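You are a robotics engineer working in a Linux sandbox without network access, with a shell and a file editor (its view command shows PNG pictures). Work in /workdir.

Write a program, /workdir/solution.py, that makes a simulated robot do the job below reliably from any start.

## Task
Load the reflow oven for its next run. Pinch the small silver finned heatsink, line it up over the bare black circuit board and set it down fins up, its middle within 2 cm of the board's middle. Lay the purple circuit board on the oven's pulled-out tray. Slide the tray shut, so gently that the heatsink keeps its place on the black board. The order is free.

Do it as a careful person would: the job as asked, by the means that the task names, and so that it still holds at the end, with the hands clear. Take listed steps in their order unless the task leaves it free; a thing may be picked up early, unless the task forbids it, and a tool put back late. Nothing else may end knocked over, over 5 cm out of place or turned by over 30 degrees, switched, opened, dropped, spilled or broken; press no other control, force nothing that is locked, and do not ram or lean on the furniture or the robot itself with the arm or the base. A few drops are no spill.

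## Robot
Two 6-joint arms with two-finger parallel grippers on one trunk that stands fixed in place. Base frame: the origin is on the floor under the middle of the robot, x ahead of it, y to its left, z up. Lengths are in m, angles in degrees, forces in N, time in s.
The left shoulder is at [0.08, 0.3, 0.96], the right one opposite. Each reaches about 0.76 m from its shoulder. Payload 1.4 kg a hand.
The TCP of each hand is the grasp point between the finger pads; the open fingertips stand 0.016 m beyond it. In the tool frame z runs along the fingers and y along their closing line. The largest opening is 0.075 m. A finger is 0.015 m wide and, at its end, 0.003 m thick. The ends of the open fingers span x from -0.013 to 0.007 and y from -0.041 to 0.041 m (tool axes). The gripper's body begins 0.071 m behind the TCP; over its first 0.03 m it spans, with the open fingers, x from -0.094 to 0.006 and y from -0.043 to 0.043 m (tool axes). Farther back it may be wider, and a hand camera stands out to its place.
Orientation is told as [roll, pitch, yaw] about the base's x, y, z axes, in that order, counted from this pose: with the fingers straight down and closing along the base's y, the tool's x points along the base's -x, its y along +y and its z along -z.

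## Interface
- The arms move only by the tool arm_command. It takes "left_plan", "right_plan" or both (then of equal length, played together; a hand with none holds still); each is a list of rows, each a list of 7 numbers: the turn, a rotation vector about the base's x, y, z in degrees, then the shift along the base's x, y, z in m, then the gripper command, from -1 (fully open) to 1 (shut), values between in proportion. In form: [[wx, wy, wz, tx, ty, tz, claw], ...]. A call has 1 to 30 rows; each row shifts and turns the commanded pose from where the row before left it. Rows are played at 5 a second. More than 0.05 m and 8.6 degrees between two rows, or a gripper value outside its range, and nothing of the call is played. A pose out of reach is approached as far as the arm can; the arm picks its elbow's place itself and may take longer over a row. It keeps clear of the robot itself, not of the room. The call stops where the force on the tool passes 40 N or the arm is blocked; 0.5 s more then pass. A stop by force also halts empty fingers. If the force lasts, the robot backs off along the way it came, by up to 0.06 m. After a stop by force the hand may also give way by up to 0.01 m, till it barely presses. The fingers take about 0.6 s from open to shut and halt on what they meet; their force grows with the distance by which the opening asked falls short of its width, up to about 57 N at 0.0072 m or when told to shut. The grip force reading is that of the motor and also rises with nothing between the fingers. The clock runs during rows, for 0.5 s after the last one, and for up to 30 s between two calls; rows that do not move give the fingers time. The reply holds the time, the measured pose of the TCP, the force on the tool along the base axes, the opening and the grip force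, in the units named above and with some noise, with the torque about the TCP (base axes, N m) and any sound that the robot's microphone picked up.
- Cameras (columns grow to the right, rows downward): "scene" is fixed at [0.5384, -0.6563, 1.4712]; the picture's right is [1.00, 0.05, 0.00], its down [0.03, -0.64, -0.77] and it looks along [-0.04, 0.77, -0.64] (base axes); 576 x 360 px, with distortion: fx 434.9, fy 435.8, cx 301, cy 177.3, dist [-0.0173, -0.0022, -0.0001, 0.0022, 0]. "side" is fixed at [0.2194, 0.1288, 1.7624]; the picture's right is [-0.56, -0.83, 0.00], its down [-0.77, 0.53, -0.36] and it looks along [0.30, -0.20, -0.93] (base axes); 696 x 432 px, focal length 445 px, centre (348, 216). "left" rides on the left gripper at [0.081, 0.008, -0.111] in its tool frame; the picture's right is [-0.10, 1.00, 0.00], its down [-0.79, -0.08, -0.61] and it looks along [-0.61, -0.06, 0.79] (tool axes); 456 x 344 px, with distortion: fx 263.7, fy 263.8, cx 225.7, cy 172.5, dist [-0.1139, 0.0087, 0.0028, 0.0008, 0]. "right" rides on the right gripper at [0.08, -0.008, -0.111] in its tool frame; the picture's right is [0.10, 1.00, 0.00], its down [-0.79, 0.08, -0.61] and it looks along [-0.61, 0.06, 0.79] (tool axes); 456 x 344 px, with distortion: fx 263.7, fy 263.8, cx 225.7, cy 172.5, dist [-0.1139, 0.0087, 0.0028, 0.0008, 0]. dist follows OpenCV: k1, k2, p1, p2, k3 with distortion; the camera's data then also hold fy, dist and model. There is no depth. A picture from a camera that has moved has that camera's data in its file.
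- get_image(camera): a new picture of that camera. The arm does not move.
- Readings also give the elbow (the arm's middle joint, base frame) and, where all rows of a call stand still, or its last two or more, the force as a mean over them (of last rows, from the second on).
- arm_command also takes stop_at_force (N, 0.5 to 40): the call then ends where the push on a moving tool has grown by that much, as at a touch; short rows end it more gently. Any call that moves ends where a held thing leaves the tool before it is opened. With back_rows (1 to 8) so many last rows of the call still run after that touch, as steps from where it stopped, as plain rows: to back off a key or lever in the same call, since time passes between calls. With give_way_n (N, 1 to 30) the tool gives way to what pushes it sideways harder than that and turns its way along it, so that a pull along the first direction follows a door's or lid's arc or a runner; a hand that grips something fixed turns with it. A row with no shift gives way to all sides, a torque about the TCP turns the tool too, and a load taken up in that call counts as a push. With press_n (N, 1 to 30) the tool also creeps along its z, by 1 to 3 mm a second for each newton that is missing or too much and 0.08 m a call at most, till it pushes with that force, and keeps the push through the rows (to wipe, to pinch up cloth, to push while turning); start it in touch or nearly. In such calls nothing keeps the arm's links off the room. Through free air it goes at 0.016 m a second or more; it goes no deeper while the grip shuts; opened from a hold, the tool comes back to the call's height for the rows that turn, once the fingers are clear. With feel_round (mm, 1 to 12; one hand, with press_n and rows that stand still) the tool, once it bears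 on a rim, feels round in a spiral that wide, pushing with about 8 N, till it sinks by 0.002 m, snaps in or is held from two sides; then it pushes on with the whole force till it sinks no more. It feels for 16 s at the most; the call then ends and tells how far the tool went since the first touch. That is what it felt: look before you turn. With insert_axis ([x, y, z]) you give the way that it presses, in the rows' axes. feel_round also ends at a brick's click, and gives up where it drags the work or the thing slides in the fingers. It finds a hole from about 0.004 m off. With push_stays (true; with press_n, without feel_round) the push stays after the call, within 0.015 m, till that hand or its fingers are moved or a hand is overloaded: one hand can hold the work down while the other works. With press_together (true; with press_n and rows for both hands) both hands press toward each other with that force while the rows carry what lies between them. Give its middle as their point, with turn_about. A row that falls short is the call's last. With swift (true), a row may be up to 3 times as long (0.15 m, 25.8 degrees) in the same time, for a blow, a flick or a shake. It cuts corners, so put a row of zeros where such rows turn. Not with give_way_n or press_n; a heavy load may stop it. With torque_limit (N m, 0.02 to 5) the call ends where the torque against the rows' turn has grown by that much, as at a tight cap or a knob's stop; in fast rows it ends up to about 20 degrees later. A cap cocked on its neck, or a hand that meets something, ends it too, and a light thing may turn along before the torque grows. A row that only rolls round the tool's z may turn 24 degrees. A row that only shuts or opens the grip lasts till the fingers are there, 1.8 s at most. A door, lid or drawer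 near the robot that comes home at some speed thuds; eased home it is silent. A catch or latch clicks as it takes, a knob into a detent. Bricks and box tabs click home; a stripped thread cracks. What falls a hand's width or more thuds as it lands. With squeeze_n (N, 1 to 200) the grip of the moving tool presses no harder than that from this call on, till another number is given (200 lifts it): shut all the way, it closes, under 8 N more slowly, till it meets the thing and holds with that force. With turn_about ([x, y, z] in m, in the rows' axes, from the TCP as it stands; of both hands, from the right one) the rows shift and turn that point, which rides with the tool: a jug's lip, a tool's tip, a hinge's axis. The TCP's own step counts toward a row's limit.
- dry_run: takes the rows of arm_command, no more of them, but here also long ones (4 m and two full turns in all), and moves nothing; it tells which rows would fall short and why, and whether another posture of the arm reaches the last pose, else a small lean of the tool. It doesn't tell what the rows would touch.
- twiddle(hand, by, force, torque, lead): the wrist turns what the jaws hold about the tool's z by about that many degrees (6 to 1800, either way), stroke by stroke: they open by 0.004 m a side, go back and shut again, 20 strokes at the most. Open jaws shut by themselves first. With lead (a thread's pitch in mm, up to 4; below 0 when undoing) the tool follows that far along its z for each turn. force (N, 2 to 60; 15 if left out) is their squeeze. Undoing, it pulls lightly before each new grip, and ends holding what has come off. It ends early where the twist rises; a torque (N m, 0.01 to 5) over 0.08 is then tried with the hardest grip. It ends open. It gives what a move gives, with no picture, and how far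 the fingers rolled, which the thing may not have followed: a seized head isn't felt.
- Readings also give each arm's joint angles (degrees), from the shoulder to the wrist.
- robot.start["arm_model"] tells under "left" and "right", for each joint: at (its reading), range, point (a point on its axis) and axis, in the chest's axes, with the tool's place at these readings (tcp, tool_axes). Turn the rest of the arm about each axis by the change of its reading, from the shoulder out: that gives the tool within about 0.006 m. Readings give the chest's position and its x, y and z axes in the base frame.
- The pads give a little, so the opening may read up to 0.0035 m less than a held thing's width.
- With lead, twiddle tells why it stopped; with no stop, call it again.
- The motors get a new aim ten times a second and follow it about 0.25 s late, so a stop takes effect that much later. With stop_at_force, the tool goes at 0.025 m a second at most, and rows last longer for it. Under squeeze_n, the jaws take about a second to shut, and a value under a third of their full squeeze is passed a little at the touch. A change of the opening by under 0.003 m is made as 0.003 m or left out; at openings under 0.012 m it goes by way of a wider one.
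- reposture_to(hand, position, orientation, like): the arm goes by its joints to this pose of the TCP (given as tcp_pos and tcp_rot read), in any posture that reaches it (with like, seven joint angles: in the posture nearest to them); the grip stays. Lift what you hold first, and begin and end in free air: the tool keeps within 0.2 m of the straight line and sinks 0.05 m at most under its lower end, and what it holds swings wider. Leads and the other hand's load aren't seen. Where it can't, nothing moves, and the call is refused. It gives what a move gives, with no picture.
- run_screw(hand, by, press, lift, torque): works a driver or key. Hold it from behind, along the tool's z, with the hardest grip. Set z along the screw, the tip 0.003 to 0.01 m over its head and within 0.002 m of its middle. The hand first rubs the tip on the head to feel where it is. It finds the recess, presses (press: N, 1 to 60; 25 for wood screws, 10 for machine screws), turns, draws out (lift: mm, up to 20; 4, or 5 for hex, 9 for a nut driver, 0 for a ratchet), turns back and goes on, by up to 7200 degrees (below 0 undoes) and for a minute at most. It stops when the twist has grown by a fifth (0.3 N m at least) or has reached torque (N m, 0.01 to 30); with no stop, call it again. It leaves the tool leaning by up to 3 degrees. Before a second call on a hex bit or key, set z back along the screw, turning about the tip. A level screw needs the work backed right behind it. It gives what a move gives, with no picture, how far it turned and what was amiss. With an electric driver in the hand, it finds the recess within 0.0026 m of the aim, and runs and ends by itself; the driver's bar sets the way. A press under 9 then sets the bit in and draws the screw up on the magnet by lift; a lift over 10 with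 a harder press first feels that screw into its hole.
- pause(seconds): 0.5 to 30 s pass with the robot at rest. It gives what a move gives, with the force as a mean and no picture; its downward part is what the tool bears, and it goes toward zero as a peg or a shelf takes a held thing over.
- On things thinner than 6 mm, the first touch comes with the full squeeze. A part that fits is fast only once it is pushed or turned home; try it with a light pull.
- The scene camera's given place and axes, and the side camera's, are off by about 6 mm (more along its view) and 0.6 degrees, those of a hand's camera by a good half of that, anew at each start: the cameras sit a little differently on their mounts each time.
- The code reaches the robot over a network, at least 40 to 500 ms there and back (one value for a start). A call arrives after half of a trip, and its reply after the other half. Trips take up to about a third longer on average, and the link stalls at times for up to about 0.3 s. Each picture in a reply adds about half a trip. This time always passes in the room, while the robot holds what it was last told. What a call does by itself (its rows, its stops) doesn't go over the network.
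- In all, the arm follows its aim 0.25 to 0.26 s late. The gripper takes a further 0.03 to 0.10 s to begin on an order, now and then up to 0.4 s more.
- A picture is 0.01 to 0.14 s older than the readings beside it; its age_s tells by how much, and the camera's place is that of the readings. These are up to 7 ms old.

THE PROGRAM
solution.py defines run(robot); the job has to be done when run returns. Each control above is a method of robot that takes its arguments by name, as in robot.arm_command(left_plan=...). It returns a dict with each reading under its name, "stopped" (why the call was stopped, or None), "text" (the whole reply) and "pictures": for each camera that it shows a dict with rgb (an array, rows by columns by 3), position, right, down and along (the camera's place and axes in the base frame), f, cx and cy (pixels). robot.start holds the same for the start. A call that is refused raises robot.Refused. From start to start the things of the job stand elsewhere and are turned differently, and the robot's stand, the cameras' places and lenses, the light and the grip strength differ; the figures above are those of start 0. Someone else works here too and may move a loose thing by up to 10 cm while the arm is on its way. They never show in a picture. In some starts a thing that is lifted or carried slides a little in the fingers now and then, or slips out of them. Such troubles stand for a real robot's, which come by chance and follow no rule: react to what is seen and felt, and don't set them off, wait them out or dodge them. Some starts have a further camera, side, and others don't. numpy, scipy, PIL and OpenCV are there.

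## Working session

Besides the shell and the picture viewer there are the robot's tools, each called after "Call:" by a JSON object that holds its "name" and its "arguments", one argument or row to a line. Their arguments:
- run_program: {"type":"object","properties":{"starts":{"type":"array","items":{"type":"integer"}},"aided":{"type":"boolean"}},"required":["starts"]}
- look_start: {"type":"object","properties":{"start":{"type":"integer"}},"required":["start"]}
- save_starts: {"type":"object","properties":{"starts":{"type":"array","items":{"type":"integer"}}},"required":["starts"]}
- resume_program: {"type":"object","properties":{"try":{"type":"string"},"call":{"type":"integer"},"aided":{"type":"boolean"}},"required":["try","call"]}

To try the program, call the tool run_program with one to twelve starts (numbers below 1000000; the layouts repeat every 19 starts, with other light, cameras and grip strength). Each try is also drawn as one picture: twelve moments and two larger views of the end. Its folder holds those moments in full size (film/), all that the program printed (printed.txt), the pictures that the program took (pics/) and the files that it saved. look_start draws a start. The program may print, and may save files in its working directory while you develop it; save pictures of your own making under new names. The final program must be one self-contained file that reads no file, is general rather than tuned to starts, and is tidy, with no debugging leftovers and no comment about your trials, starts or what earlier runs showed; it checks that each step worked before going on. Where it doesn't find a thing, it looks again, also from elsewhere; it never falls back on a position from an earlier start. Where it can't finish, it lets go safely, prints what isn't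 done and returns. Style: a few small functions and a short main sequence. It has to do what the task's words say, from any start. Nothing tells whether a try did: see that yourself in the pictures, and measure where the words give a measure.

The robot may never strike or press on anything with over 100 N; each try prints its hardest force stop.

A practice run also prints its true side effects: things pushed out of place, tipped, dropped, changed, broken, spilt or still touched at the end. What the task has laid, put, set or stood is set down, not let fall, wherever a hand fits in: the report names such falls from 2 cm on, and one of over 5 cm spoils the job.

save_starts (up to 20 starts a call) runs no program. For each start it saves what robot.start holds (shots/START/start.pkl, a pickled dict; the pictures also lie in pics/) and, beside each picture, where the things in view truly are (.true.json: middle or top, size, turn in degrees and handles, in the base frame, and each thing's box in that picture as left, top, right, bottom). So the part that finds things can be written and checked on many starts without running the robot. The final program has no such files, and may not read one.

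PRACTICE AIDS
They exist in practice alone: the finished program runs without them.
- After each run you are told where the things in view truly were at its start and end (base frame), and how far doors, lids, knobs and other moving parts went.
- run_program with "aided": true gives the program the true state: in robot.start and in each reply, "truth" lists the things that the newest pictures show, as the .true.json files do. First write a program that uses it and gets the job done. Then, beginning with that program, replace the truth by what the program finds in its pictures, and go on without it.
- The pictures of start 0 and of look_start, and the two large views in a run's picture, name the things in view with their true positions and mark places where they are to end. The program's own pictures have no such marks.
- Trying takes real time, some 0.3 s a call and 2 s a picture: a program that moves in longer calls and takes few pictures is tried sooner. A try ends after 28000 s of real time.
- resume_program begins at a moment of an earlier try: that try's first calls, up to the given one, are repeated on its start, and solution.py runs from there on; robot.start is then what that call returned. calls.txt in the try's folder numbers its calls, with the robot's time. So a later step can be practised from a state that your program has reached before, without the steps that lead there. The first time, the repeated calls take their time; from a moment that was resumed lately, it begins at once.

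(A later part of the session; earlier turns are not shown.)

```bash
cd /workdir/dev && cat p4_task.py
```

```text
# ---------------------------------------------------------------- finding things

BENCH_ZONE = (-0.2, 0.1), (-0.55, 0.55)


def top_mark(box, gap, step):
    low, high, tint = box
    return mark((low[0], high[0]), (low[1], high[1]), high[2], tint, gap, step)


def find_cell(robot):
    """Finds the oven with its pulled-out tray in a fixed camera; lifts the hands out of the way if need be."""
    marks = [top_mark(box, 0.008, 0.025) for box in (PANEL, TRAY, LANDMARKS[0], LANDMARKS[2])]
    pictures = robot.start["pictures"]
    for _ in range(3):
        views = [View(pictures[name], *camera_pose(pictures[name])) for name in FIXED_CAMERAS if name in pictures]
        origin, quality = search(views, marks, ((0.35, 0.8), (-0.35, 0.35)), 0, np.arange(-12, 13, 3.0), pitch=0.01)[0]
        if quality > 0.35:
            return Cell(robot, origin)
        rows = [[0, 0, 0, -0.005, 0, 0.02, -1]] * 4
        robot.arm_command(left_plan=rows, right_plan=rows)
        pictures = {name: robot.get_image(camera=name)["pictures"][name] for name in pictures}
    return None


def survey(cell):
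    """Parks the hands, notes how far the drawer has slid in, and returns the views of all cameras."""
    for hand in cell.hands:
        hand.park()
    near = [hand.look() for hand in cell.hands]
    views = cell.look() + [view for view in near if view.registered]
    marks = [mark((-0.158, -0.146), (-0.06, 0.06), 0.9, DARK, 0.004), top_mark(PANEL, 0.004, 0.02)]
    place, quality = search(views, marks, ((0, TRAVEL), (0, 0)), 0, np.array([0, 0.5]), LANDMARKS)[0]
    if quality > 0.3 and abs(place[0] - cell.slid) > 0.005:
        cell.slid = np.clip(place[0], 0, TRAVEL)
    return views


def sightings(cell, part, views):
    """Where on the tray or the bench the views seem to show the part, as (place, match), the best first."""
    (low, high), level = cell.tray(), TRAY_Z + (part.base.size[2] if part.base else 0)
    zones = [(np.c_[low + 0.012, high - 0.012], level)] + [(BENCH_ZONE, BENCH_Z)] * bool(part.grips)
    taken = [cell.purple] if part is not cell.purple and cell.purple.place is not None else []
    found = [(place, quality - 0.1 * part.missed(place)) for zone in zones
             for place, quality in search(views, part.marks, *zone, part.yaws, cell.fixtures())
             if all(other.distance(place[:3]) > 0.005 for other in taken)
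             and box_distance(place[None, :3] + [0, 0, 0.012], LANDMARKS[:3]) > 0]
    return sorted(found, key=lambda sighting: -sighting[1])


def locate(cell, part, views):
    """Notes the part's place if the views show it clearly; tells whether they do, and the likeliest places."""
    found = sightings(cell, part, views)
    clear = bool(found) and found[0][1] >= part.clear
    if clear:
        part.place = found[0][0]
    return clear, [place for place, _ in found[:2]]


def measure(hand, part, view, lead=None):
    """Measures the part from close by, near a lead or else near its known place; tells whether it is there."""
    near, play = (part.place, 0.003) if lead is None else (lead, 0.03)
    fixtures, (x, y, level, expected_yaw) = hand.cell.fixtures(), near
    zone = (x - 0.025, x + 0.025), (y - 0.025, y + 0.025)
    guesses = [near, search([view], part.marks, zone, level, part.yaws, fixtures)[0][0]]
    fits = [(*view.measure(part.details, guess, fixtures), guess[3]) for guess in guesses]
    middle, turn, quality, yaw = fits[0] if fits[0][2] > max(fits[1][2] - 0.1, part.proof) else fits[1]
    if quality < part.proof:
        hand.poor_views.append(view.eye)
        return False
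    spot = hand.align(middle, turn, view.eye, np.array([x, y, level + part.details[0][0]]), play)
    turned = (yaw + np.degrees(turn[2]) - expected_yaw + part.period / 2) % part.period - part.period / 2
    part.place = np.r_[spot, level, expected_yaw + turned]
    return True


def confirm(hand, part):
    """Measures the part from where the hand is; gives up the step if it is not there."""
    if not measure(hand, part, hand.look()):
        part.misses.append(part.place)
        raise Setback(f"the {part.name} is not where it seemed to be")


def in_sight(points):
    """Tool-frame points as the hand's camera sees them: tangents across, and away from the fingers."""
    local = (points - EYE) @ EYE_AXES
    return local[..., :2] / np.maximum(local[..., 2:], 1e-3)


def viewpoint(hand, points, near, weight=4, abeam=(0, 0, 0)):
    """A pose, not far from a given one, from which the hand's camera looks down on the points; and its cost.

    The line of sight is best square to the direction abeam.
    """
    target, held = points.mean(0), in_sight(np.vstack([hand.load, [0, 0, 0]]))

    def cost(free):
        poses = np.c_[free, np.zeros(len(free))]
        axes = tool_axes(poses)
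        eyes = poses[:, :3] + axes @ EYE
        seen = in_sight((points - poses[:, None, :3]) @ axes)
        lost = (((seen > held.min(0) - 0.04) & (seen < held.max(0) + 0.04)).all(-1)
                | (abs(seen - (0, 0.33)) > (0.7, 0.23)).any(-1)
                | hidden(points + 0 * eyes[:, None], eyes[:, None] - (0, 0, 0.01), hand.cell.fixtures())).mean(1)
        span = np.linalg.norm(target - eyes, axis=1)
        depression = np.degrees(np.arcsin((eyes[:, 2] - target[2]) / span))
        tried = sum(np.exp(-((eyes - eye) ** 2).sum(1) / 0.05 ** 2) for eye in hand.poor_views)
        return (3 * risk(hand.gaps(poses, hand.opening), 0.009) + 4 * lost + 20 * lost ** 3 + 2 * tried
                + (((seen.mean(1) - (0, 0.3)) / (0.5, 0.3)) ** 2).sum(1) + (np.maximum(42 - depression, 0) / 15) ** 2
                + (15 * (span - 0.2)) ** 2 + 4 * ((target - eyes) @ abeam / span) ** 2 + weight * stride(poses - near)
                + 25 * (poses[:, 2] - TRAY_Z - 0.05).clip(0) * bool(len(hand.load)))

    low, high = np.r_[target + [-0.3, -0.3, 0.05], -110, 0], np.r_[target + [0.1, 0.3, 0.3], 110, 60]
    best, least = optimise(cost, low, high, 1200, 14, [near[:5] + [0, 0, 0.03, 0, -10]])
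    return np.r_[best, 0], least


def bring(hand, pose):
    """Takes one hand to a pose, with the other out of its way."""
    for other in hand.cell.hands:
        if other is not hand:
            other.park()
    hand.travel(pose)


def close_look(cell, part, place):
    """Looks at a place with the better placed hand; returns that hand and its view."""
    points = place[:3] + grid((-0.035, 0, 0.035), (-0.035, 0, 0.035), (0.01,))
    abeam = turn_z(part.grain, place[3])
    options = [(*viewpoint(hand, points, hand.pose, 0.5, abeam), hand) for hand in cell.hands]
    pose, _, hand = min(options, key=lambda option: option[1])
    bring(hand, pose)
    return hand, hand.look()


def find(cell, part, views):
    """Finds the part in the given views; looks from close by if they leave doubt, or if it may be on its base."""
    clear, leads = locate(cell, part, views)
    if clear and (part.base is None or part.place[2] < TRAY_Z):
        return
    leads = [part.place] * 2 * (part.place is not None) + leads
    spots = [(0, y, TRAY_Z, 0) for y in (-0.07, 0.07)]
    if part.grips:
        spots += [(x, y, BENCH_Z, 0) for x, y in grid((-0.13, -0.02), (-0.4, -0.24, 0.24, 0.4))]
        spots += [(-0.01, y, BENCH_Z, 0) for y in (-0.14, 0.14)]
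    leads += sorted(np.array(spots), key=lambda spot: sum(np.linalg.norm(spot[:2] - lead[:2]) for lead in leads))
    for count, lead in enumerate(leads):
        hand, view = close_look(cell, part, lead)
        hints = sightings(cell, part, [view])[:2]
        if any(measure(hand, part, view, place) for place in [lead] + [place for place, _ in hints]):
            return
        for place, quality in hints[:1]:
            fresh = all(np.linalg.norm(place[:3] - other[:3]) > 0.02 for other in leads[:count + 1])
            if fresh and quality > 0.6 * part.clear and len(leads) < 20:
                leads.insert(count + 1, place)
    raise Setback(f"the {part.name} is nowhere to be seen")


# ---------------------------------------------------------------- planning a transfer

def margin(cell, part, places, base):
    """How much room for error the places leave: to the middle of a base part, or else as a free spot on the tray."""
    if base is not None:
        return 0.02 - np.linalg.norm(places[..., :2] - base.place[:2], axis=-1) - 2 * (places[..., 2] < TRAY_Z)
    points, (low, high) = part.points(places, (9, 7, 1)), cell.tray()
    inside = np.minimum(points[..., :2] - low, high - points[..., :2]).min(-1)
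    apart = [other.distance(points) for other in cell.parts if other is not part and other.place is not None]
    return np.min([inside, *apart], 0).min(-1) - 2 * (places[..., 2] < TRAY_Z)


@dataclass
class Transfer:
    """How a hand takes a part and sets it down, on a base part or else on a free spot of the tray.

    The settings are, for the pick: skew to the grip's heading, pinch offset, pitch, slant of the approach;
    and for setting down: x and y from the goal's middle, the hand's yaw, added pitch, roll, slant of the retreat.
    """
    hand: Hand
    part: Part
    grip: Grip
    base: Part
    settings: np.ndarray = None
    cost: float = np.inf
    ROOM = 0.003

    def landing(self, places, offset, yaw, pitch, roll, slant):
        """The pose in which the hand holds the part at its place, and the pose above from which it gets there."""
        poses = np.stack(np.broadcast_arrays(0.0, 0.0, 0.0, wrap(yaw), pitch, roll), -1)
        axes, back = tool_axes(poses), turn_z([-1, 0, 0], places[..., 3] + self.grip.heading)
        pinch = places[..., :3] + turn_z(self.grip.point, places[..., 3]) + back * offset[..., None]
        poses[..., :2] = (pinch - axes @ PINCH)[..., :2]
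        poses[..., 2] = places[..., 2] + self.grip.height - (axes[..., 2, :] @ fingertips(0).T).min(-1)
        above = poses.copy()
        above[..., :3] += 0.04 * (back * slant[..., None] + [0, 0, 1])
        return poses, above

    def pick_poses(self, settings):
        skew, offset, pitch, slant = settings.T[:4]
        place = self.part.place
        return self.landing(place, offset, place[3] + self.grip.heading + skew, pitch, 0, slant)

    def places(self, settings):
        middle = self.base.place[:3] + [0, 0, self.base.size[2]] if self.base else np.array([0, 0, TRAY_Z])
        x, y, yaw = settings.T[4:7]
        return np.stack(np.broadcast_arrays(middle[0] + x, middle[1] + y, middle[2], yaw - self.grip.heading), -1)

    def put_poses(self, settings):
        _, offset, pitch, _, _, _, yaw, nod, roll, slant = settings.T
        return self.landing(self.places(settings), offset, yaw, pitch + nod, roll, slant)

    def gaps(self, poses, opening):
        """The hand's clearances at a landing, above it and half way between."""
        return np.concatenate(self.hand.gaps(np.linspace(*poses, 3), opening, [self.part], True), -1)

    def pick_cost(self, settings):
        skew, offset, pitch, slant = settings.T[:4]
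        return (risk(self.gaps(self.pick_poses(settings), self.grip.opening)) + 0.3 * (skew / 15) ** 2
                + 0.15 * (offset / self.grip.play) ** 4 + 0.2 * (pitch / 50) ** 2 + 0.05 * slant)

    def put_cost(self, settings):
        places, (nod, roll, slant) = self.places(settings), settings.T[7:]
        room = margin(self.hand.cell, self.part, places, self.base)
        poses = self.put_poses(settings)
        cost = risk(self.gaps(poses, self.grip.release)) + risk(room[:, None] - 0.009)
        if self.base:       # best square to the base
            cost += 0.1 * np.sin(np.radians(2 * (places[:, 3] - self.base.place[3]))) ** 2
        return cost + 0.4 * (nod / 10) ** 2 + 0.4 * (roll / 6) ** 2 + 0.05 * slant

    def plan(self):
        """Chooses all settings, or with the part in hand those for setting it down."""
        x, y = (0.01, 0.01) if self.base else (0.065, 0.115)
        low = np.array([-15, 0, 0, 0, -x, -y, -130, -10, -6, 0])
        high = np.array([15, 1.5 * self.grip.play, 58, 1, x, y, 130, 10, 6, 1])
        if len(self.hand.load):
            low[:4] = high[:4] = self.settings[:4]

            def cost(settings):
                return self.put_cost(settings) + 2 * stride(self.put_poses(settings)[1] - self.hand.pose)
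            self.settings, _ = optimise(cost, low, high, 600, 10, [self.settings])
        else:
            self.settings, self.cost = optimise(lambda s: self.pick_cost(s) + self.put_cost(s), low, high, 600, 16)
        return self

    def can_pick(self, room=0):
        return self.gaps(self.pick_poses(self.settings), self.grip.opening).min() > room

    def can_put(self):
        room = margin(self.hand.cell, self.part, self.places(self.settings), self.base)
        return room > 0.006 and self.gaps(self.put_poses(self.settings), self.grip.release).min() > 0


class Tug(Transfer):
    """A scant pinch on whatever can be reached of the part, good only for sliding it into the open.

    The settings are the x and y of the lowest fingertip from the part's middle, and the hand's yaw, pitch and roll.
    """
    ROOM, ROLL = 0.0005, 0

    def pick_poses(self, settings):
        poses = np.insert(settings, 2, self.grip.height, -1) + shifted(*self.part.place[:3])
        axes = tool_axes(poses)
        tips = fingertips(self.grip.opening) @ np.swapaxes(axes, -1, -2)
        poses[..., :3] -= np.take_along_axis(tips, tips[..., 2:].argmin(-2)[..., None], -2)[..., 0, :]
        above = poses.copy()
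        above[..., :3] -= 0.04 * axes[..., 2]
        return poses, above

    def catch(self, poses):
        """How far the hand could fall short of these poses before the part would be squeezed out of the fingers."""
        points = self.part.ridge_points()
        outline, between, _ = finger_gaps(points, poses, self.grip.opening)
        across = tool_axes(poses)[..., 1] @ points.T
        bite = np.where(between > 0, -outline, -0.1)
        first_met = [(side * across + 0.4 * bite + 5 * bite.clip(None, 0)).argmax(-1)[..., None] for side in (-1, 1)]
        return np.take_along_axis(bite, np.concatenate(first_met, -1), -1).min(-1) + 0.1 * bite.max(-1) - 0.002

    def gaps(self, poses, opening):
        """The least clearance of the hand, and more exactly that of the fingers from the ridges and the tray."""
        (pose, above), place = poses, self.part.place
        hand = self.hand.gaps(np.array([pose, above, pose + self.shift]), opening, [self.part, UNDER_RIM], True)
        rim = grid(np.arange(-0.1, 0.1, 0.004), np.sign(place[1]) * np.linspace(0.132, 0.15, 4), [TRAY[0][2]])
        points = np.vstack([self.part.ridge_points(), rim])
        fingers = finger_gaps(points, np.array([pose, 0.7 * pose + 0.3 * above]), opening)
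        return np.stack([hand.min((0, -1)) + 0.002, fingers.max(0).min((0, -1))], -1)

    def plan(self):
        def cost(settings):
            poses = self.pick_poses(settings)
            return risk(np.c_[self.gaps(poses, self.grip.opening), self.catch(poses[0])], 0.003)

        self.shift, limits = way_out(self.hand.cell, self.part), np.array([0.08, 0.08, 130, 55, self.ROLL])
        self.settings, self.cost = optimise(cost, limits * [-1, -1, -1, 0, -1], limits, 2000, 16)
        return self

    def can_put(self):
        return self.catch(self.pick_poses(self.settings)[0]) > 0.001


class Hook(Tug):
    """The back of one open finger, set behind a ridge of the part: it reaches farther under the tray than a pinch."""
    ROLL = 45

    def catch(self, poses):
        """How deep the finger would cut into a ridge on the first stretch of its way."""
        outline, between, behind = finger_gaps(self.part.ridge_points(), poses + self.shift / 4, self.grip.opening)
        return -np.max([outline + 0.003, between - 0.004, behind], 0).min(-1)


def way_out(cell, part):
    """The shift that takes the part into the open without leaving the bench or the tray that it lies on."""
    shifts = np.pad(turn_z([0.045, 0, 0], np.arange(0, 360, 15)), ((0, 0), (0, 3)))
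    places = part.place + np.linspace(0, 1, 4)[:, None] * shifts[:, None, :4]
    if part.place[2] >= TRAY_Z:
        room = margin(cell, part, places, None)
        return shifts[(risk(room, 0.03) + risk(room)).argmin()]
    points = part.points(places, (5, 5, 1)).reshape(len(shifts), -1, 3) + [0, 0, 0.02]
    return shifts[(risk(cell.distance(points, [part]), 0.02) + risk(points[..., 0] + 0.19)).argmin()]


def choose_transfer(cell, part):
    """The safest transfer to where the part belongs; failing that, one to a place from which it can get there."""
    hands = [hand for hand in cell.hands if hand.side * part.place[1] > -0.16]
    direct = [[(Transfer, grip, goal) for grip in part.grips] for goal in dict.fromkeys([part.base, None])]
    scant = [(kind, Grip((0, 0, 0), 0, 0, opening, 0.004, 0), None)
             for kind, opening in ((Tug, 0.028), (Tug, 0.046), (Tug, 0.064), (Hook, MAX_OPENING))]
    for ways in direct + [scant]:
        options = [kind(hand, part, grip, goal).plan() for hand in hands for kind, grip, goal in ways]
        options = [option for option in options if option.can_pick(option.ROOM) and option.can_put()]
        if options:
            return min(options, key=lambda option: option.cost)
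    part.misses.append(part.place)
    raise Setback(f"no hand can get at the {part.name}")


# ---------------------------------------------------------------- the steps of the job

DOWN, UP, INWARD, OUTWARD = (0, 0, -1), (0, 0, 1), (1, 0, 0), (-1, 0, 0)


def approach(cell, part):
    """Brings open fingers over the part, checked from close by, and returns the transfer to be made."""
    unconfirmed = None
    for _ in range(4):
        transfer, planned = choose_transfer(cell, part), part.place
        hand = transfer.hand
        bring(hand, viewpoint(hand, part.points(planned), transfer.pick_poses(transfer.settings)[1])[0])
        confirm(hand, part)
        if stride(part.place - planned) > 0.03 or not transfer.can_pick():
            continue
        seen = part.place
        hand.set_opening(transfer.grip.opening)
        hand.travel(transfer.pick_poses(transfer.settings)[1])
        if measure(hand, part, hand.look()):
            if stride(part.place - seen) < 0.025:
                return transfer
        elif unconfirmed is not None and stride(seen - unconfirmed) < 0.015:
            return transfer     # it lay still in between: the view from here is merely too flat
        unconfirmed = seen
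        hand.set_opening(MAX_OPENING)
    raise Setback(f"the {part.name} does not stay where it was seen")


def lower(hand, pose, above, depth):
    """Lowers the hand from above to a pose, and up to depth beyond it unless it touches; returns what is left."""
    hand.reach(above)
    hand.move(0.6 * (pose - above), 0.05)
    strain = hand.creep(pose + shifted(0, 0, 0.005), DOWN, 0.018)
    if strain < 0.006:
        strain = hand.creep(pose - shifted(0, 0, depth), DOWN, 0.006)
    if strain > 0.004:
        hand.move(shifted(0, 0, strain), 0.05)
    return hand.tcp[2] - pose[2]


def rise(hand, height):
    hand.creep(hand.pose + shifted(0, 0, height), UP, 0.04, 0.008, 0.03)


def lift(hand, part):
    """Lifts the held part a little, draws it out from under whatever overhangs it, and lifts it clear."""
    rise(hand, 0.008)
    shifts = grid(*[np.linspace(-0.05, 0.05, 21)] * 2, *[[0]] * 4)
    poses = hand.pose + shifts[:, None] + np.linspace(0, shifted(0, 0, 0.036), 4)
    over_edge = np.maximum(BENCH[0][0] + 0.03 - part.place[0] - shifts[:, 0], 0)
    cost = risk(hand.gaps(poses, hand.opening, [part])).sum(1) + (stride(shifts) / 0.02) ** 2 + 300 * over_edge
    part.place = part.place + shifts[cost.argmin(), :4]
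    for pose in poses[cost.argmin(), [0, 2, 3]]:
        hand.reach(pose, 0.004)


def draw_out(tug):
    """Takes a scant hold of the part, slides it into the open and lets go."""
    hand, part = tug.hand, tug.part
    pose, above = tug.pick_poses(tug.settings)
    hand.reach(above, 0.002)
    hand.creep(pose, tool_axes(pose)[:, 2], 0.015)
    hand.move(shifted(0, 0, hand.creep(pose - shifted(0, 0, 0.01), DOWN, 0.005)), 0.05)
    if not isinstance(tug, Hook):
        hand.set_opening(0, squeeze_n=20)
    hand.creep(hand.pose + tug.shift, tug.shift[:3] / stride(tug.shift), 0.035, step=0.005, speed=0.02)
    part.place = part.place + tug.shift[:4]
    hand.set_opening(tug.grip.opening)
    hand.reach(hand.pose + above - pose, 0.005)
    hand.set_opening(MAX_OPENING)


def pick(transfer):
    """Pinches the part and lifts it."""
    hand, part = transfer.hand, transfer.part
    if lower(hand, *transfer.pick_poses(transfer.settings), 0.001) > 0.006:
        raise Setback(f"the fingers did not get down beside the {part.name}")
    hand.set_opening(0, squeeze_n=30)
    if abs(hand.opening - transfer.grip.width) > 0.005:
        raise Setback(f"the fingers closed to {hand.opening:.3f} m, not on the {part.name}")
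    square = transfer.pick_poses(transfer.settings * np.r_[0, np.ones(9)])[0]
    hand.load = (part.points(part.place, (4, 3, 2)) - square[:3]) @ tool_axes(square)
    lift(hand, part)
    check_hold(transfer)


def check_hold(transfer):
    if transfer.hand.opening < transfer.grip.width - 0.006:
        transfer.hand.load = NO_LOAD
        raise Setback(f"the {transfer.part.name} slipped out of the fingers")


def set_down(transfer, pose, above):
    """Lowers the part from above till it bears, lets go and withdraws the way it came."""
    hand = transfer.hand
    if lower(hand, pose, above, 0.015) > 0.02:
        raise Setback(f"the {transfer.part.name} met something on its way down")
    check_hold(transfer)
    hand.load = NO_LOAD
    hand.set_opening(transfer.grip.release)
    rise(hand, 0.008)
    hand.reach(hand.pose + 0.8 * (above - pose), 0.005)
    hand.set_opening(MAX_OPENING)


def carry(cell, transfer, pose):
    """Carries the part to a pose and takes bearings from the black board; tells whether it was measured."""
    hand = transfer.hand
    hand.travel(pose, [transfer.part], 0.07)
    check_hold(transfer)
    if measure(hand, cell.black, hand.look()):
        return True
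    locate(cell, cell.black, cell.look())
    return False


def put(cell, transfer):
    """Carries the part to the tray, lines it up and sets it down."""
    hand, part, black = transfer.hand, transfer.part, cell.black
    for _ in range(3):
        for _ in range(2 if transfer.base else 0):
            above = transfer.put_poses(transfer.settings)[1]
            if carry(cell, transfer, viewpoint(hand, black.points(black.place), above)[0]):
                break
        if not transfer.plan().can_put():
            raise Setback(f"there is no room to set the {part.name} down")
        planned = black.place
        carry(cell, transfer, transfer.put_poses(transfer.settings)[1])
        if np.linalg.norm(black.place[:2] - planned[:2]) < 0.01:
            set_down(transfer, *transfer.put_poses(transfer.settings))
            part.place = transfer.places(transfer.settings)
            return
    raise Setback(f"the place for the {part.name} keeps changing")


def recover(cell, transfer):
    """Puts back whatever is still held, opens the fingers and lifts the hands clear."""
    if transfer and len(transfer.hand.load):
        try:
            check_hold(transfer)
            pose, above = transfer.pick_poses(transfer.settings)
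            transfer.hand.travel(above, [transfer.part], 0.07)
            set_down(transfer, pose, above)
        except Setback as setback:
            print(f"While putting it back: {setback}.")
    for hand in cell.hands:
        if len(hand.load):
            hand.creep(hand.pose - shifted(0, 0, 0.15), DOWN, 0.018)
            hand.load = NO_LOAD
        if hand.claw > -1:
            hand.set_opening(min(hand.opening + 0.02, MAX_OPENING))
            rise(hand, 0.035)
            hand.set_opening(MAX_OPENING)


def misplaced(cell, room):
    """Looks at everything afresh; returns the parts that do not lie where they belong with this much room."""
    views = survey(cell)
    find(cell, cell.purple, views)
    find(cell, cell.heatsink, views)
    covered = cell.black.place is not None and margin(cell, cell.heatsink, cell.heatsink.place, cell.black) > -0.04
    (locate if covered else find)(cell, cell.black, views)
    return [part for part in (cell.purple, cell.heatsink) if margin(cell, part, part.place, part.base) < room]


def load_tray(cell):
    """Moves one part after the other till both are seen in place; returns those that are not."""
    transfer, parts = None, [cell.purple, cell.heatsink]
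    for room in [0.005] * 8 + [0.002] * 6:
        try:
            recover(cell, transfer)
            parts = misplaced(cell, room)
            if not parts:
                break
            transfer = approach(cell, min(parts, key=lambda part: len(part.misses) // 2))
            if isinstance(transfer, Tug):
                draw_out(transfer)
            else:
                pick(transfer)
                put(cell, transfer)
        except Setback as setback:
            print(f"Looking again: {setback}.")
    with suppress(Setback):
        recover(cell, transfer)
    return parts


def push_poses(settings, slid):
    """Poses with the fingertips on the panel of a drawer that has slid so far, for settings of y, z, yaw and pitch."""
    y, z, yaw, pitch = settings.T
    poses = np.stack(np.broadcast_arrays(PANEL[0][0] + slid, y, z, yaw, pitch, 0), -1)
    poses[..., :3] -= tool_axes(poses) @ [-0.003, 0, 0.019]
    return poses


def plan_push(cell, hand):
    """The settings with which the hand best pushes the panel beside its handle, and their cost."""
    start, mirror = cell.slid, np.array([hand.side, 1, hand.side, 1])

    def cost(settings):
        total = (((settings - [0.1, 0.945, -10, 80]) / [0.05, 0.02, 30, 10]) ** 2).sum(1)
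        for cell.slid in (TRAVEL, start - 0.04):
            total += risk(hand.gaps(push_poses(mirror * settings, cell.slid), 0, cell.parts, True))
        cell.slid = start
        return total

    settings, least = optimise(cost, (0.085, 0.92, -40, 50), (0.14, 0.95, 20, 85), 300, 8)
    return mirror * settings, least


def push_tray(cell, hand, settings):
    """Pushes the panel slowly with closed fingers, and eases it home till it goes no farther."""
    bring(hand, push_poses(settings, cell.slid - 0.04))
    hand.look()
    hand.set_opening(0, squeeze_n=10)
    for part in cell.parts:     # they ride in with the tray
        part.place = None
    try:
        hand.reach(push_poses(settings, cell.slid - 0.02))
        hand.creep(push_poses(settings, TRAVEL - 0.017), INWARD, 0.04, step=0.01, speed=0.025, leeway=0.02)
        hand.creep(push_poses(settings, TRAVEL + 0.06), INWARD, 0.005, step=0.003, speed=0.003, leeway=0.02)
        cell.slid = TRAVEL
    finally:
        hand.creep(hand.pose - shifted(0.04, 0, 0), OUTWARD, 0.15, step=0.015, speed=0.03)


def shut_tray(cell):
    """Shuts the tray and checks that it is home; tells whether it is."""
    for _ in range(4):
        try:
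            settings, _, hand = min([(*plan_push(cell, hand), hand) for hand in cell.hands], key=lambda way: way[1])
            push_tray(cell, hand, settings)
        except Setback as setback:
            print(f"Trying again: {setback}.")
        with suppress(Setback):
            survey(cell)
            if cell.slid > TRAVEL - 0.005:
                return True
    return False


def run(robot):
    cell = find_cell(robot)
    if cell is None:
        print("Nothing is done: the oven with its pulled-out tray was not found.")
        return
    undone = [f"the {part.name} is not in place" for part in load_tray(cell)]
    if undone or not shut_tray(cell):
        undone.append("the tray is not shut")
    for hand in cell.hands:
        with suppress(Setback):
            hand.park()
    print(f"Not done: {'; '.join(undone)}." if undone else "Done: the tray is loaded and shut.")
```

```bash
cd /workdir/dev && cat p1_model.py p3_robot.py
```

```text
"""Loads the reflow oven: heatsink onto the black board, purple board onto the tray, tray shut.

Work is done in the cell frame: its origin is on the floor under the middle of the pulled-out tray,
x runs into the oven, y to the left and z up. A hand pose is [x, y, z, yaw, pitch, roll]: pitch
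leans the fingers forward from straight down, roll tilts their closing line. A part lies at a place
[x, y, z of its foot, yaw].
"""
import copy
import itertools
from contextlib import suppress
from dataclasses import dataclass, field

import cv2
import numpy as np
from scipy import ndimage
from scipy.spatial.transform import Rotation

# ---------------------------------------------------------------- the cell and the robot

BENCH_Z, TRAY_Z, BOARD_THICKNESS, TRAVEL = 0.85, 0.886, 0.0016, 0.2

# Tints weigh a picture's red, green, blue and roughness; a thing outweighs its surroundings in its tint.
WHITE, DARK, BROWN, BLUE = (1, 0, 0, 0), (-1, 0, 0, 0), (1, 0, -1, 0), (-1, 0, 1, 0)
PURPLE, GREEN, YELLOW = (1, -1.4, 0.4, 0), (-0.7, 1.4, -0.7, 0), (1, 0.4, -1, 0)
GOLD, FINNED = (0.6, 0.6, -0.4, 0), (0.6, 0, -0.45, 1.5)

# Boxes as (low corner, high corner, tint).
BENCH = ((-0.2, -0.8, 0.82), (0.5, 0.8, BENCH_Z), BLUE)
PANEL = ((-0.116, -0.167, 0.863), (-0.1025, 0.167, 0.969), WHITE)
TRAY = ((-0.103, -0.15, 0.882), (0.102, 0.15, TRAY_Z), BROWN)
UNDER_RIM = ((-0.103, -0.15, BENCH_Z), (0.102, 0.15, TRAY_Z), BROWN)
UNDER_TRAY = ((-0.103, -0.13, BENCH_Z), (0.102, 0.13, TRAY_Z), BROWN)
HANDLE = ((-0.158, -0.07, 0.894), (-0.116, 0.07, 0.906), DARK)
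WINDOW = ((-0.1165, -0.069, 0.932), (-0.116, 0.069, 0.959), DARK)
OVEN_FRONT = [
    ((0.0995, -0.16, 0.981), (0.10, 0.16, 1.0545), DARK),       # fascia
    ((0.099, 0.003, 1.006), (0.10, 0.136, 1.038), DARK),        # display
    ((0.0995, -0.158, 0.884), (0.10, 0.158, 0.962), DARK),      # mouth
]
LANDMARKS = [
    ((0.10, -0.1695, 0.858), (0.40, 0.1695, 1.06), WHITE),      # oven
    ((0.0405, -0.469, 0.855), (0.279, -0.291, 0.88), WHITE),    # microscope base
    ((-0.08, 0.301, 0.857), (0.12, 0.539, 0.871), WHITE),       # stencil printer base
    ((-0.08, 0.301, 0.8705), (0.12, 0.539, 0.871), WHITE),      # its top, as its sides mirror the bench
    BENCH,
]
KEEP_OUT = [
    ((0.082, -0.135, 1.005), (0.10, -0.035, 1.04)),             # oven controls
    ((0.06, -0.455, 0.88), (0.09, -0.30, 0.895)),               # microscope controls
    ((0.11, -0.43, 0.95), (0.28, -0.33, 1.18)),                 # microscope head
    ((-0.095, 0.325, 0.87), (0.12, 0.515, 0.90)),               # stencil frame
    ((-0.04, 0.465, 0.90), (0.08, 0.515, 0.94)),                # squeegee
    ((-0.11, -0.70, 0.85), (0.15, -0.59, 0.875)),               # crimper base
    ((0.04, -0.68, 0.85), (0.15, -0.51, 0.91)),                 # crimper feed
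    ((-0.04, -0.675, 0.88), (0.15, -0.625, 1.05)),              # crimper head
    ((-0.17, -0.67, 1.0), (-0.04, -0.63, 1.16)),                # crimper lever
]
TRUNK = ((-0.1, -0.42, 0.78), (0.175, 0.42, 0.87))              # in the base frame
UPPER_ARM, FOREARM, WRIST_LINK = 0.264, 0.252, 0.074
WRIST = np.array([-0.044, 0.0, -0.166])                         # in the tool frame
EYE = np.array([0.08, 0.0, -0.111])                             # the hand's camera
EYE_AXES = np.array([[0, 0.79, -0.61], [1, 0, 0], [0, 0.61, 0.79]])     # across, away from the fingers, along
PINCH = np.array([-0.003, 0.0, 0.008])                          # where the pads take a low thing
FINGERS_DOWN = np.diag([-1.0, 1.0, -1.0])
MAX_OPENING = 0.075
FIXED_CAMERAS = ("scene", "side")

# Covariances of a pose's error, as [shift, turn in radians].
CAMERA_DOUBT = np.diag([0.008] * 3 + [0.01] * 3) ** 2
FIRST_DOUBT = np.diag([0.014] * 3 + [0.05] * 3) ** 2            # a hand before its first look
LEAST_DOUBT = np.diag([0.002] * 3 + [0.008] * 3) ** 2
DRIFT = np.diag([0.007] * 3 + [0.04] * 3) ** 2                  # what a metre of travel adds
RANDOM = np.random.default_rng(0)


def grid(*axes):
    return np.array(list(itertools.product(*axes)), float)


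def turn_z(points, degrees):
    """Turns points about the vertical; the angles broadcast against the points."""
    points = np.asarray(points, float)
    c, s = np.cos(np.radians(degrees)), np.sin(np.radians(degrees))
    x, y, z = points[..., 0], points[..., 1], points[..., 2]
    return np.stack(np.broadcast_arrays(c * x - s * y, s * x + c * y, z), -1)


def wrap(degrees):
    return (degrees + 180) % 360 - 180


def tool_axes(poses):
    """Rotation matrices whose columns are the tool's x, y and z."""
    angles = poses[..., [3, 5, 4]].reshape(-1, 3) * [1, 1, -1]
    turns = Rotation.from_euler("ZXY", angles, degrees=True).as_matrix()
    return turns.reshape(poses.shape[:-1] + (3, 3)) @ FINGERS_DOWN


def optimise(cost, low, high, first, rounds, seeds=()):
    """Evolutionary search within bounds; returns the cheapest parameters and their cost."""
    low, high = np.array(low, float), np.array(high, float)
    tries = np.clip(np.vstack([RANDOM.uniform(low, high, (first, len(low))), *seeds]), low, high)
    values, brood = cost(tries), max(first // 4, 40)
    for spread in np.geomspace(0.2, 0.015, rounds):
        keep = np.argsort(values)[:max(brood // 8, 6)]
        steps = RANDOM.normal(0, spread, (brood, len(low))) * (RANDOM.random((brood, len(low))) < 0.6)
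        young = np.clip(tries[RANDOM.choice(keep, brood)] + steps * (high - low), low, high)
        tries, values = np.vstack([tries[keep], young]), np.r_[values[keep], cost(young)]
    return tries[values.argmin()], values.min()


def risk(gaps, scale=0.006):
    """The cost of a set of clearances: 1 for each that is nil, fading as it grows."""
    return (np.exp(-np.maximum(gaps, 0) / scale) + 10 * np.maximum(-gaps, 0) / scale).sum(-1)


def box_distance(points, boxes):
    """Signed distance from each point to the nearest box, up to 0.1 m."""
    coords = np.moveaxis(points, -1, 0).astype(np.float32, order="C")
    nearest = np.full(points.shape[:-1], 0.1, np.float32)
    least, most = coords.reshape(3, -1).min(1) - 0.1, coords.reshape(3, -1).max(1) + 0.1
    for low, high, *_ in boxes:
        if (low > most).any() or (high < least).any():
            continue
        x, y, z = (np.maximum(float(a) - c, c - float(b)) for c, a, b in zip(coords, low, high))
        inside = np.minimum(np.maximum(np.maximum(x, y), z), 0)
        outside = np.sqrt(np.maximum(x, 0) ** 2 + np.maximum(y, 0) ** 2 + np.maximum(z, 0) ** 2)
        nearest = np.minimum(nearest, inside + outside)
    return nearest


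def hand_balls(side, opening):
    """The hand as balls [x, y, z, radius] in the tool frame, less the very tips of the fingers."""
    housing = np.array([0.0895, 0.009 * side, -0.1225])
    balls = [(*housing, 0.014)]
    balls += [(*housing + turn_z(EYE_AXES @ corner, 6 * side), 0.001) for corner in grid(*[(-0.0095, 0.0095)] * 3)]
    balls += [(x, 0.008 * side, -0.121, 0.006) for x in np.arange(-0.01, 0.08, 0.012)]
    balls += [(-0.044, 0, z, 0.032) for z in (-0.115, -0.14, -0.165, -0.19)]
    balls += [(x, y, z, 0) for x, y, z in grid((-0.094, 0.006), np.linspace(-0.045, 0.045, 5), (-0.06, -0.09))]
    balls += [(x, y, -0.09, 0) for x, y in grid((-0.07, -0.044, -0.02), (-0.045, 0.045))]
    for z, front, thickness in ((0.003, -0.02, 0.008), (-0.012, -0.04, 0.015), (-0.027, -0.065, 0.021),
                                (-0.042, -0.088, 0.027), (-0.06, -0.088, 0.03)):
        for x, sign in grid(np.linspace(front, 0.007, int(-front / 0.02) + 1), (-1, 0, 1)):
            balls.append((x, sign * (opening / 2 + thickness), z, 0))
    return np.array(balls)


def hand_hulls(opening):
    """Convex sets of tool-frame points that together cover the hand."""
    finger = [(0.007, 0.016, 0.003), (-0.013, 0.016, 0.003), (0.007, -0.04, 0.03), (-0.088, -0.04, 0.022),
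              (0.007, -0.06, 0.032), (-0.088, -0.06, 0.022)]
    hulls = [np.array([(x, sign * (opening / 2 + out), z) for x, z, thickness in finger for out in (0, thickness)])
             for sign in (-1, 1)]
    return hulls + [grid((-0.094, 0.003), (-0.045, 0.045), (-0.069, -0.101))]


def fingertips(opening):
    return grid((-0.005, 0.007), (-opening / 2 - 0.003, opening / 2 + 0.003), (0.016,))


def finger_gaps(points, poses, opening):
    """For each pose and point: how far it lies outside the pads' outline, before a pad, and behind a finger's back."""
    x, y, z = np.moveaxis((points - poses[..., None, :3]) @ tool_axes(poses), -1, 0).astype(np.float32, order="C")
    back, between = 0.016 - z, opening / 2 - abs(y)
    outline = np.max([-back, x - 0.007, -0.73 * (x + 0.004) - 0.68 * back], 0)
    return np.array([outline, between, -0.94 * (between + 0.003) - 0.34 * back.clip(0)])


def arm_posture(side, tcp, axes):
    """For base-frame tool poses: the reserve of reach (m; below 0 is out of reach) and the arm's balls."""
    def dot(a, b):
        return (a * b).sum(-1)

    up = np.array([0.0, 0.0, 1.0])
    column = np.array([0.06, 0.3 * side, 0.96])
    wrist = tcp + axes @ WRIST
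    ahead = (wrist - column) * [1, 1, 0]
    ahead /= np.linalg.norm(ahead, axis=-1, keepdims=True)
    across = np.cross(up, ahead)
    sideways = dot(axes[..., 2], across)
    link = axes[..., 2] - sideways[..., None] * across
    link /= np.linalg.norm(link, axis=-1, keepdims=True) + 1e-9
    motor = np.cross(link, across)
    knuckle, shoulder = wrist - WRIST_LINK * link, column + 0.02 * ahead
    out, rise = dot(knuckle - shoulder, ahead), (knuckle - shoulder)[..., 2]
    span = np.hypot(out, rise)
    bend = np.arccos(np.clip((span ** 2 - UPPER_ARM ** 2 - FOREARM ** 2) / (2 * UPPER_ARM * FOREARM), -1, 1))
    lean = np.arctan2(out, rise) - np.arctan2(FOREARM * np.sin(bend), UPPER_ARM + FOREARM * np.cos(bend))
    elbow = shoulder + UPPER_ARM * (np.sin(lean)[..., None] * ahead + np.cos(lean)[..., None] * up)
    nod = wrap(np.degrees(np.arctan2(dot(link, ahead), link[..., 2]) - lean - bend) - 13.7)
    swing = np.degrees(np.arcsin(np.clip(sideways, -1, 1)))
    roll = np.degrees(np.arccos(np.clip(-dot(motor, axes[..., 0]), -1, 1)))
    joint_room = np.min([88 - abs(nod), 80 - abs(swing), 118 - roll, 150 - np.degrees(bend)], 0)
    reserve = np.minimum(UPPER_ARM + FOREARM - span, 0.0015 * joint_room)
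    centres = [wrist + 0.06 * motor, wrist + 0.035 * motor, knuckle, 0.7 * knuckle + 0.3 * elbow]
    return reserve, np.stack(centres, -2), np.array([0.037, 0.04, 0.043, 0.04])


# ---------------------------------------------------------------- the cell as seen, and the hands

NO_LOAD = np.zeros((0, 3))


class Setback(Exception):
    """A step did not work out; the job may go on after a fresh look."""


def camera_pose(picture):
    axes = np.array([picture["right"], picture["down"], picture["along"]]).T
    return np.array(picture["position"]), Rotation.from_matrix(axes).as_matrix()


class Cell:
    """Where the oven stands, what lies around it, and the cameras and hands that work there."""

    def __init__(self, robot, origin):
        self.robot, self.origin = robot, origin[:3]
        self.turn = Rotation.from_euler("z", origin[3], degrees=True).as_matrix()
        self.slid = 0.0
        self.parts = self.heatsink, self.black, self.purple = make_heatsink(), *make_boards()
        self.heatsink.base = self.black
        self.hands = [Hand(self, "left", 1), Hand(self, "right", -1)]
        self.cameras = {name: None for name in FIXED_CAMERAS if name in robot.start["pictures"]}

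    def from_base(self, points):
        return (points - self.origin) @ self.turn

    def to_base(self, points):
        return points @ self.turn.T + self.origin

    def on_drawer(self, *boxes):
        """The boxes as far as the drawer has slid."""
        step = [self.slid, 0, 0]
        return [(np.add(low, step), np.add(high, step), tint) for low, high, tint in boxes]

    def tray(self):
        """The low and high corner of what is out of the oven of the tray's top."""
        return np.add(TRAY[0][:2], (self.slid, 0)), np.array(TRAY[1][:2])

    def landmarks(self):
        return LANDMARKS + OVEN_FRONT + self.on_drawer(PANEL, TRAY, WINDOW)

    def fixtures(self):
        return LANDMARKS + KEEP_OUT + self.on_drawer(PANEL, TRAY, HANDLE)

    def distance(self, points, skip=()):
        """From each point to the nearest fixture or part, the space under the tray, or the robot's trunk."""
        hollow = UNDER_TRAY if UNDER_RIM in skip else UNDER_RIM
        boxes = self.fixtures() + self.on_drawer(hollow) + [self.from_base(np.array(TRUNK))]
        gaps = [part.distance(points) for part in self.parts if part.place is not None and part not in skip]
        return np.min([box_distance(points, boxes), *gaps], 0)

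    def snap(self, camera):
        return self.robot.get_image(camera=camera)["pictures"][camera]

    def mask_arms(self, view, owner=None):
        for hand in self.hands:
            for hull in hand_hulls(hand.opening) + ([hand.load] if len(hand.load) else []):
                view.cover(hand.tcp + hull @ hand.axes.T, 0.003 if hand is owner else 0.008)
            if hand is not owner:
                for ends, radius in hand.limbs():
                    view.cover(np.array(ends), radius)

    def look(self):
        """Fresh views from the fixed cameras; each is registered to the landmarks once."""
        views = []
        for name, pose in self.cameras.items():
            picture = self.snap(name)
            eye, axes = camera_pose(picture)
            view = View(picture, *(pose or (self.from_base(eye), self.turn.T @ axes)))
            self.mask_arms(view)
            if pose is None:
                view = view.register(self.landmarks(), view.eye, CAMERA_DOUBT)[0]
                self.cameras[name] = (view.eye, view.axes) if view.registered else None
            views.append(view)
        return views


class Hand:
    """One arm. Its readings are corrected by what its camera sees of the landmarks."""

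    def __init__(self, cell, name, side):
        self.cell, self.name, self.side = cell, name, side
        self.shift, self.twist, self.doubt = np.zeros(3), np.eye(3), FIRST_DOUBT
        self.claw, self.load, self.poor_views = -1.0, NO_LOAD, []
        self.read(cell.robot.start)

    def read(self, reply):
        turn = Rotation.from_euler("xyz", reply[self.name + "_tcp_rot"], degrees=True).as_matrix()
        self.tcp = self.cell.from_base(np.array(reply[self.name + "_tcp_pos"])) + self.shift
        self.axes = self.twist @ self.cell.turn.T @ turn @ FINGERS_DOWN
        self.elbow = self.cell.from_base(np.array(reply[self.name + "_elbow"]))
        self.opening = reply[self.name + "_opening"]

    @property
    def pose(self):
        yaw, roll, pitch = Rotation.from_matrix(self.axes @ FINGERS_DOWN).as_euler("ZXY", degrees=True)
        return np.r_[self.tcp, yaw, -pitch, roll]

    def arm(self, tcp, axes):
        """The reserve of reach and the arm's balls for true tool poses."""
        as_read = self.cell.to_base(tcp - self.shift), self.cell.turn @ self.twist.T @ axes
        reserve, centres, radii = arm_posture(self.side, *as_read)
        return reserve, self.cell.from_base(centres) + self.shift, radii

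    def limbs(self):
        """The arm as (end points, radius) of capsules."""
        motor, _, knuckle, _ = self.arm(self.tcp, self.axes)[1]
        wrist, palm, eye = self.tcp + np.array([WRIST, [-0.044, 0, -0.1], EYE]) @ self.axes.T
        shoulder = self.cell.from_base(np.array([0.08, 0.3 * self.side, 0.96]))
        return [((shoulder, self.elbow), 0.06), ((self.elbow, knuckle), 0.055), ((knuckle, wrist, motor), 0.05),
                ((wrist, palm), 0.04), ((palm, eye), 0.025)]

    def gaps(self, poses, opening, skip=(), landing=False):
        """For each pose the clearances of hand, load and arm, and last the reserve of reach.

        At a landing the fingertips are meant to be near what is under them, so they count as raised.
        """
        tcp, axes = poses[..., :3], tool_axes(poses)
        reserve, centres, radii = self.arm(tcp, axes)
        balls = hand_balls(self.side, opening)
        ends = fingertips(opening) if landing else np.vstack([fingertips(opening), self.load])
        points = tcp[..., None, :] + np.vstack([balls[:, :3], ends]) @ np.swapaxes(axes, -1, -2)
        points[..., len(balls):, 2] += 0.02 * landing
        radii = np.r_[balls[:, 3], np.zeros(len(ends)), radii]
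        gaps = self.cell.distance(np.concatenate([points, centres], -2), skip) - radii
        return np.concatenate([gaps, reserve[..., None] / 2 - 0.002], -1)

    def look(self):
        """A view from the hand's camera, registered to the landmarks."""
        picture = self.cell.snap(self.name)
        eye, axes = camera_pose(picture)
        lever = self.cell.from_base(eye) + self.shift - self.tcp
        view = View(picture, self.tcp + self.twist @ lever, self.twist @ self.cell.turn.T @ axes)
        self.cell.mask_arms(view, self)
        view, error, doubt = view.register(self.cell.landmarks(), self.tcp, self.doubt + LEAST_DOUBT)
        self.correct(error, doubt)
        return view

    def correct(self, error, doubt):
        turn = Rotation.from_rotvec(error[3:]).as_matrix()
        self.shift, self.twist, self.doubt = self.shift + error[:3], turn @ self.twist, doubt
        self.tcp, self.axes = self.tcp + error[:3], turn @ self.axes

    def align(self, point, tilt, eye, expected, play):
        """Corrects the hand by a level surface that seemed, from the eye, to lie at this point and tilt.

        The surface may itself be off sideways by the play, or by more if the surprise is large. Returns where it lies.
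        """
        surprise, sight = np.r_[expected - point, -tilt[:2]], (point - eye) / np.linalg.norm(point - eye)
        wander = max(play, surprise[:2] @ surprise[:2] / 0.04) ** 2
        noise = np.diag([wander + 1e-6, wander + 1e-6, 1e-6, 0.02 ** 2, 0.02 ** 2])
        noise[:3, :3] += 0.0025 ** 2 * np.outer(sight, sight)
        slope, doubt = np.eye(6)[:5], 4 * self.doubt + LEAST_DOUBT
        slope[:3, 3:] = np.cross(point - self.tcp, np.eye(3))
        trust = np.linalg.inv(slope @ doubt @ slope.T + noise)
        gain = doubt @ slope.T @ trust
        self.correct(gain @ surprise, doubt - gain @ slope @ doubt)
        return expected[:2] - wander * (trust @ surprise)[:2]

    def play(self, rows, **options):
        """Plays rows of [turn, shift] in the base frame; raises a setback if the arm is stopped."""
        for first in range(0, len(rows), 30):
            plan = [[*map(float, row), self.claw] for row in rows[first:first + 30]]
            before = self.pose
            try:
                reply = self.cell.robot.arm_command(**{self.name + "_plan": plan}, **options)
            except self.cell.robot.Refused as refusal:
                raise Setback(f"a move of the {self.name} arm was refused: {refusal}") from refusal
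            for hand in self.cell.hands:
                hand.read(reply)
            self.doubt = self.doubt + DRIFT * stride(self.pose - before)
            if reply["stopped"]:
                raise Setback(f"the {self.name} arm was stopped: {reply['stopped']}")

    def move(self, change, speed):
        """Commands a straight move by this change of pose, counted from where the hand is now."""
        count = int(np.ceil(stride(change) / (0.2 * speed) + 1e-6))
        path = self.pose + np.minimum(np.arange(count + 2) / count, 1)[:, None] * change
        axes = self.cell.turn @ self.twist.T @ tool_axes(path)
        turns = Rotation.from_matrix(axes[1:] @ axes[:-1].transpose(0, 2, 1)).as_rotvec(degrees=True)
        self.play(np.c_[turns, np.diff(path[:, :3], axis=0) @ self.cell.turn.T])

    def reach(self, pose, within=0.003, speed=0.06):
        """Goes straight to the pose, making up for what the soft joints fall short; backs off if it is held up."""
        start, strain = self.pose, np.zeros(6)
        for _ in range(4):
            if stride(pose - self.pose, 600) < within:
                return
            self.move(pose - self.pose, speed)
            strain += pose - self.pose
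            if np.linalg.norm(strain[:3]) > 0.034:
                back = start - self.pose
                self.move(back * min(1, 0.03 / stride(back + 1e-6)) - strain, 0.06)
                raise Setback(f"the {self.name} hand was held up on its way")

    def glide(self, start, end, skip, speed):
        """Follows a straight leg, in pieces that are the shorter the less room there is."""
        room = self.gaps(np.linspace(start, end, 16), self.opening, skip)[:, :-1].min()
        if room < 0.03 and stride(end - start) > max(1.5 * room, 0.02):
            self.glide(start, (start + end) / 2, skip, speed)
            self.glide((start + end) / 2, end, skip, speed)
        else:
            self.reach(end, np.clip(0.35 * room, 0.003, 0.012), speed)

    def travel(self, goal, skip=(), speed=0.1):
        """Goes to the pose by a route that keeps clear of everything but the skipped parts."""
        start = self.pose
        blend = np.clip(1 - abs(np.linspace(0, 3, 34)[:, None] - np.arange(4)), 0, 1)

        def corners(bends):
            return np.linspace(start, goal, 4) + np.pad(bends.reshape(-1, 2, 5), ((0, 0), (1, 1), (0, 1)))

        def cost(bends):
            poses = blend @ corners(bends)
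            gaps = self.gaps(poses, self.opening, skip)
            danger = 2 * risk(gaps, 0.009)
            if len(self.load):      # carried low and over the bench, in case it slips
                height = box_distance(poses[..., :3], [BENCH, TRAY])
                danger += care * (height - 0.045).clip(0) + 100 * (-0.15 - poses[..., 0]).clip(0)
            length = (stride(np.diff(poses, axis=1)) * (1 + danger[:, 1:] + danger[:, :-1])).sum(1)
            return length + 500 * (enough + 0.003 - gaps.min((1, 2))).clip(0)

        at_start, at_goal = self.gaps(np.array([start, goal]), self.opening, skip).min(1)
        enough = min(at_start - 0.003, max(at_goal, 0) - 0.003, 0.004)
        for least_play, effort, care in ((0.03, 200, 150), (0.08, 400, 50), (0.15, 800, 0)):
            play = min(least_play + stride(goal - start), 0.15) * np.array([1, 1, 1, 250, 200] * 2)
            bends, _ = optimise(cost, -play, play, effort, 12, [np.zeros(10), play * ([0, 0, 0.5, 0, 0] * 2)])
            route = corners(bends)[0]
            if self.gaps(blend @ route, self.opening, skip).min() > enough:
                for leg in zip(route, route[1:]):
                    self.glide(*leg, skip, speed)
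                return
        raise Setback(f"no clear way for the {self.name} hand")

    def creep(self, goal, way, give, step=0.004, speed=0.012, leeway=0.0):
        """Feels its way to the goal along a direction, step by step, steering back if it strays beyond the leeway.

        A touch shows as command that does not turn into motion. Stops when that adds up to give, and returns it.
        """
        way, wound = np.array(way, float), 0.0
        while wound < give:
            gap = goal - self.pose
            ahead = gap[:3] @ way
            if ahead < 0.001:
                break
            length, before = np.clip(ahead, step / 2, step), self.tcp
            aside = gap - np.r_[ahead * way, 0, 0, 0]
            aside *= max(1 - leeway / (stride(aside) + 1e-9), 0) * (0.5 if wound < 0.003 else 0.2)
            self.move(aside + np.r_[length * way, 0, 0, 0], speed)
            moved = (self.tcp - before) @ way
            wound = 0.0 if moved > 0.6 * length else wound + length - moved
        return wound

    def set_opening(self, opening, **options):
        self.claw = 1 - 2 * opening / MAX_OPENING
        self.play(np.zeros((3, 6)), **options)

    def park(self):
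        home = self.cell.from_base(np.array([0.28, 0.33 * self.side, 1.05]))
        if np.linalg.norm(home - self.tcp) > 0.03:
            self.travel(np.r_[home, 0, 20, 0], speed=0.15)


def stride(change, degrees=200):
    """The size of a change of pose in metres, with so many degrees counting as one."""
    return np.sqrt((change[..., :3] ** 2).sum(-1) + (change[..., 3:] ** 2).sum(-1) / degrees ** 2)


def shifted(x, y, z):
    return np.array([x, y, z, 0, 0, 0])
```

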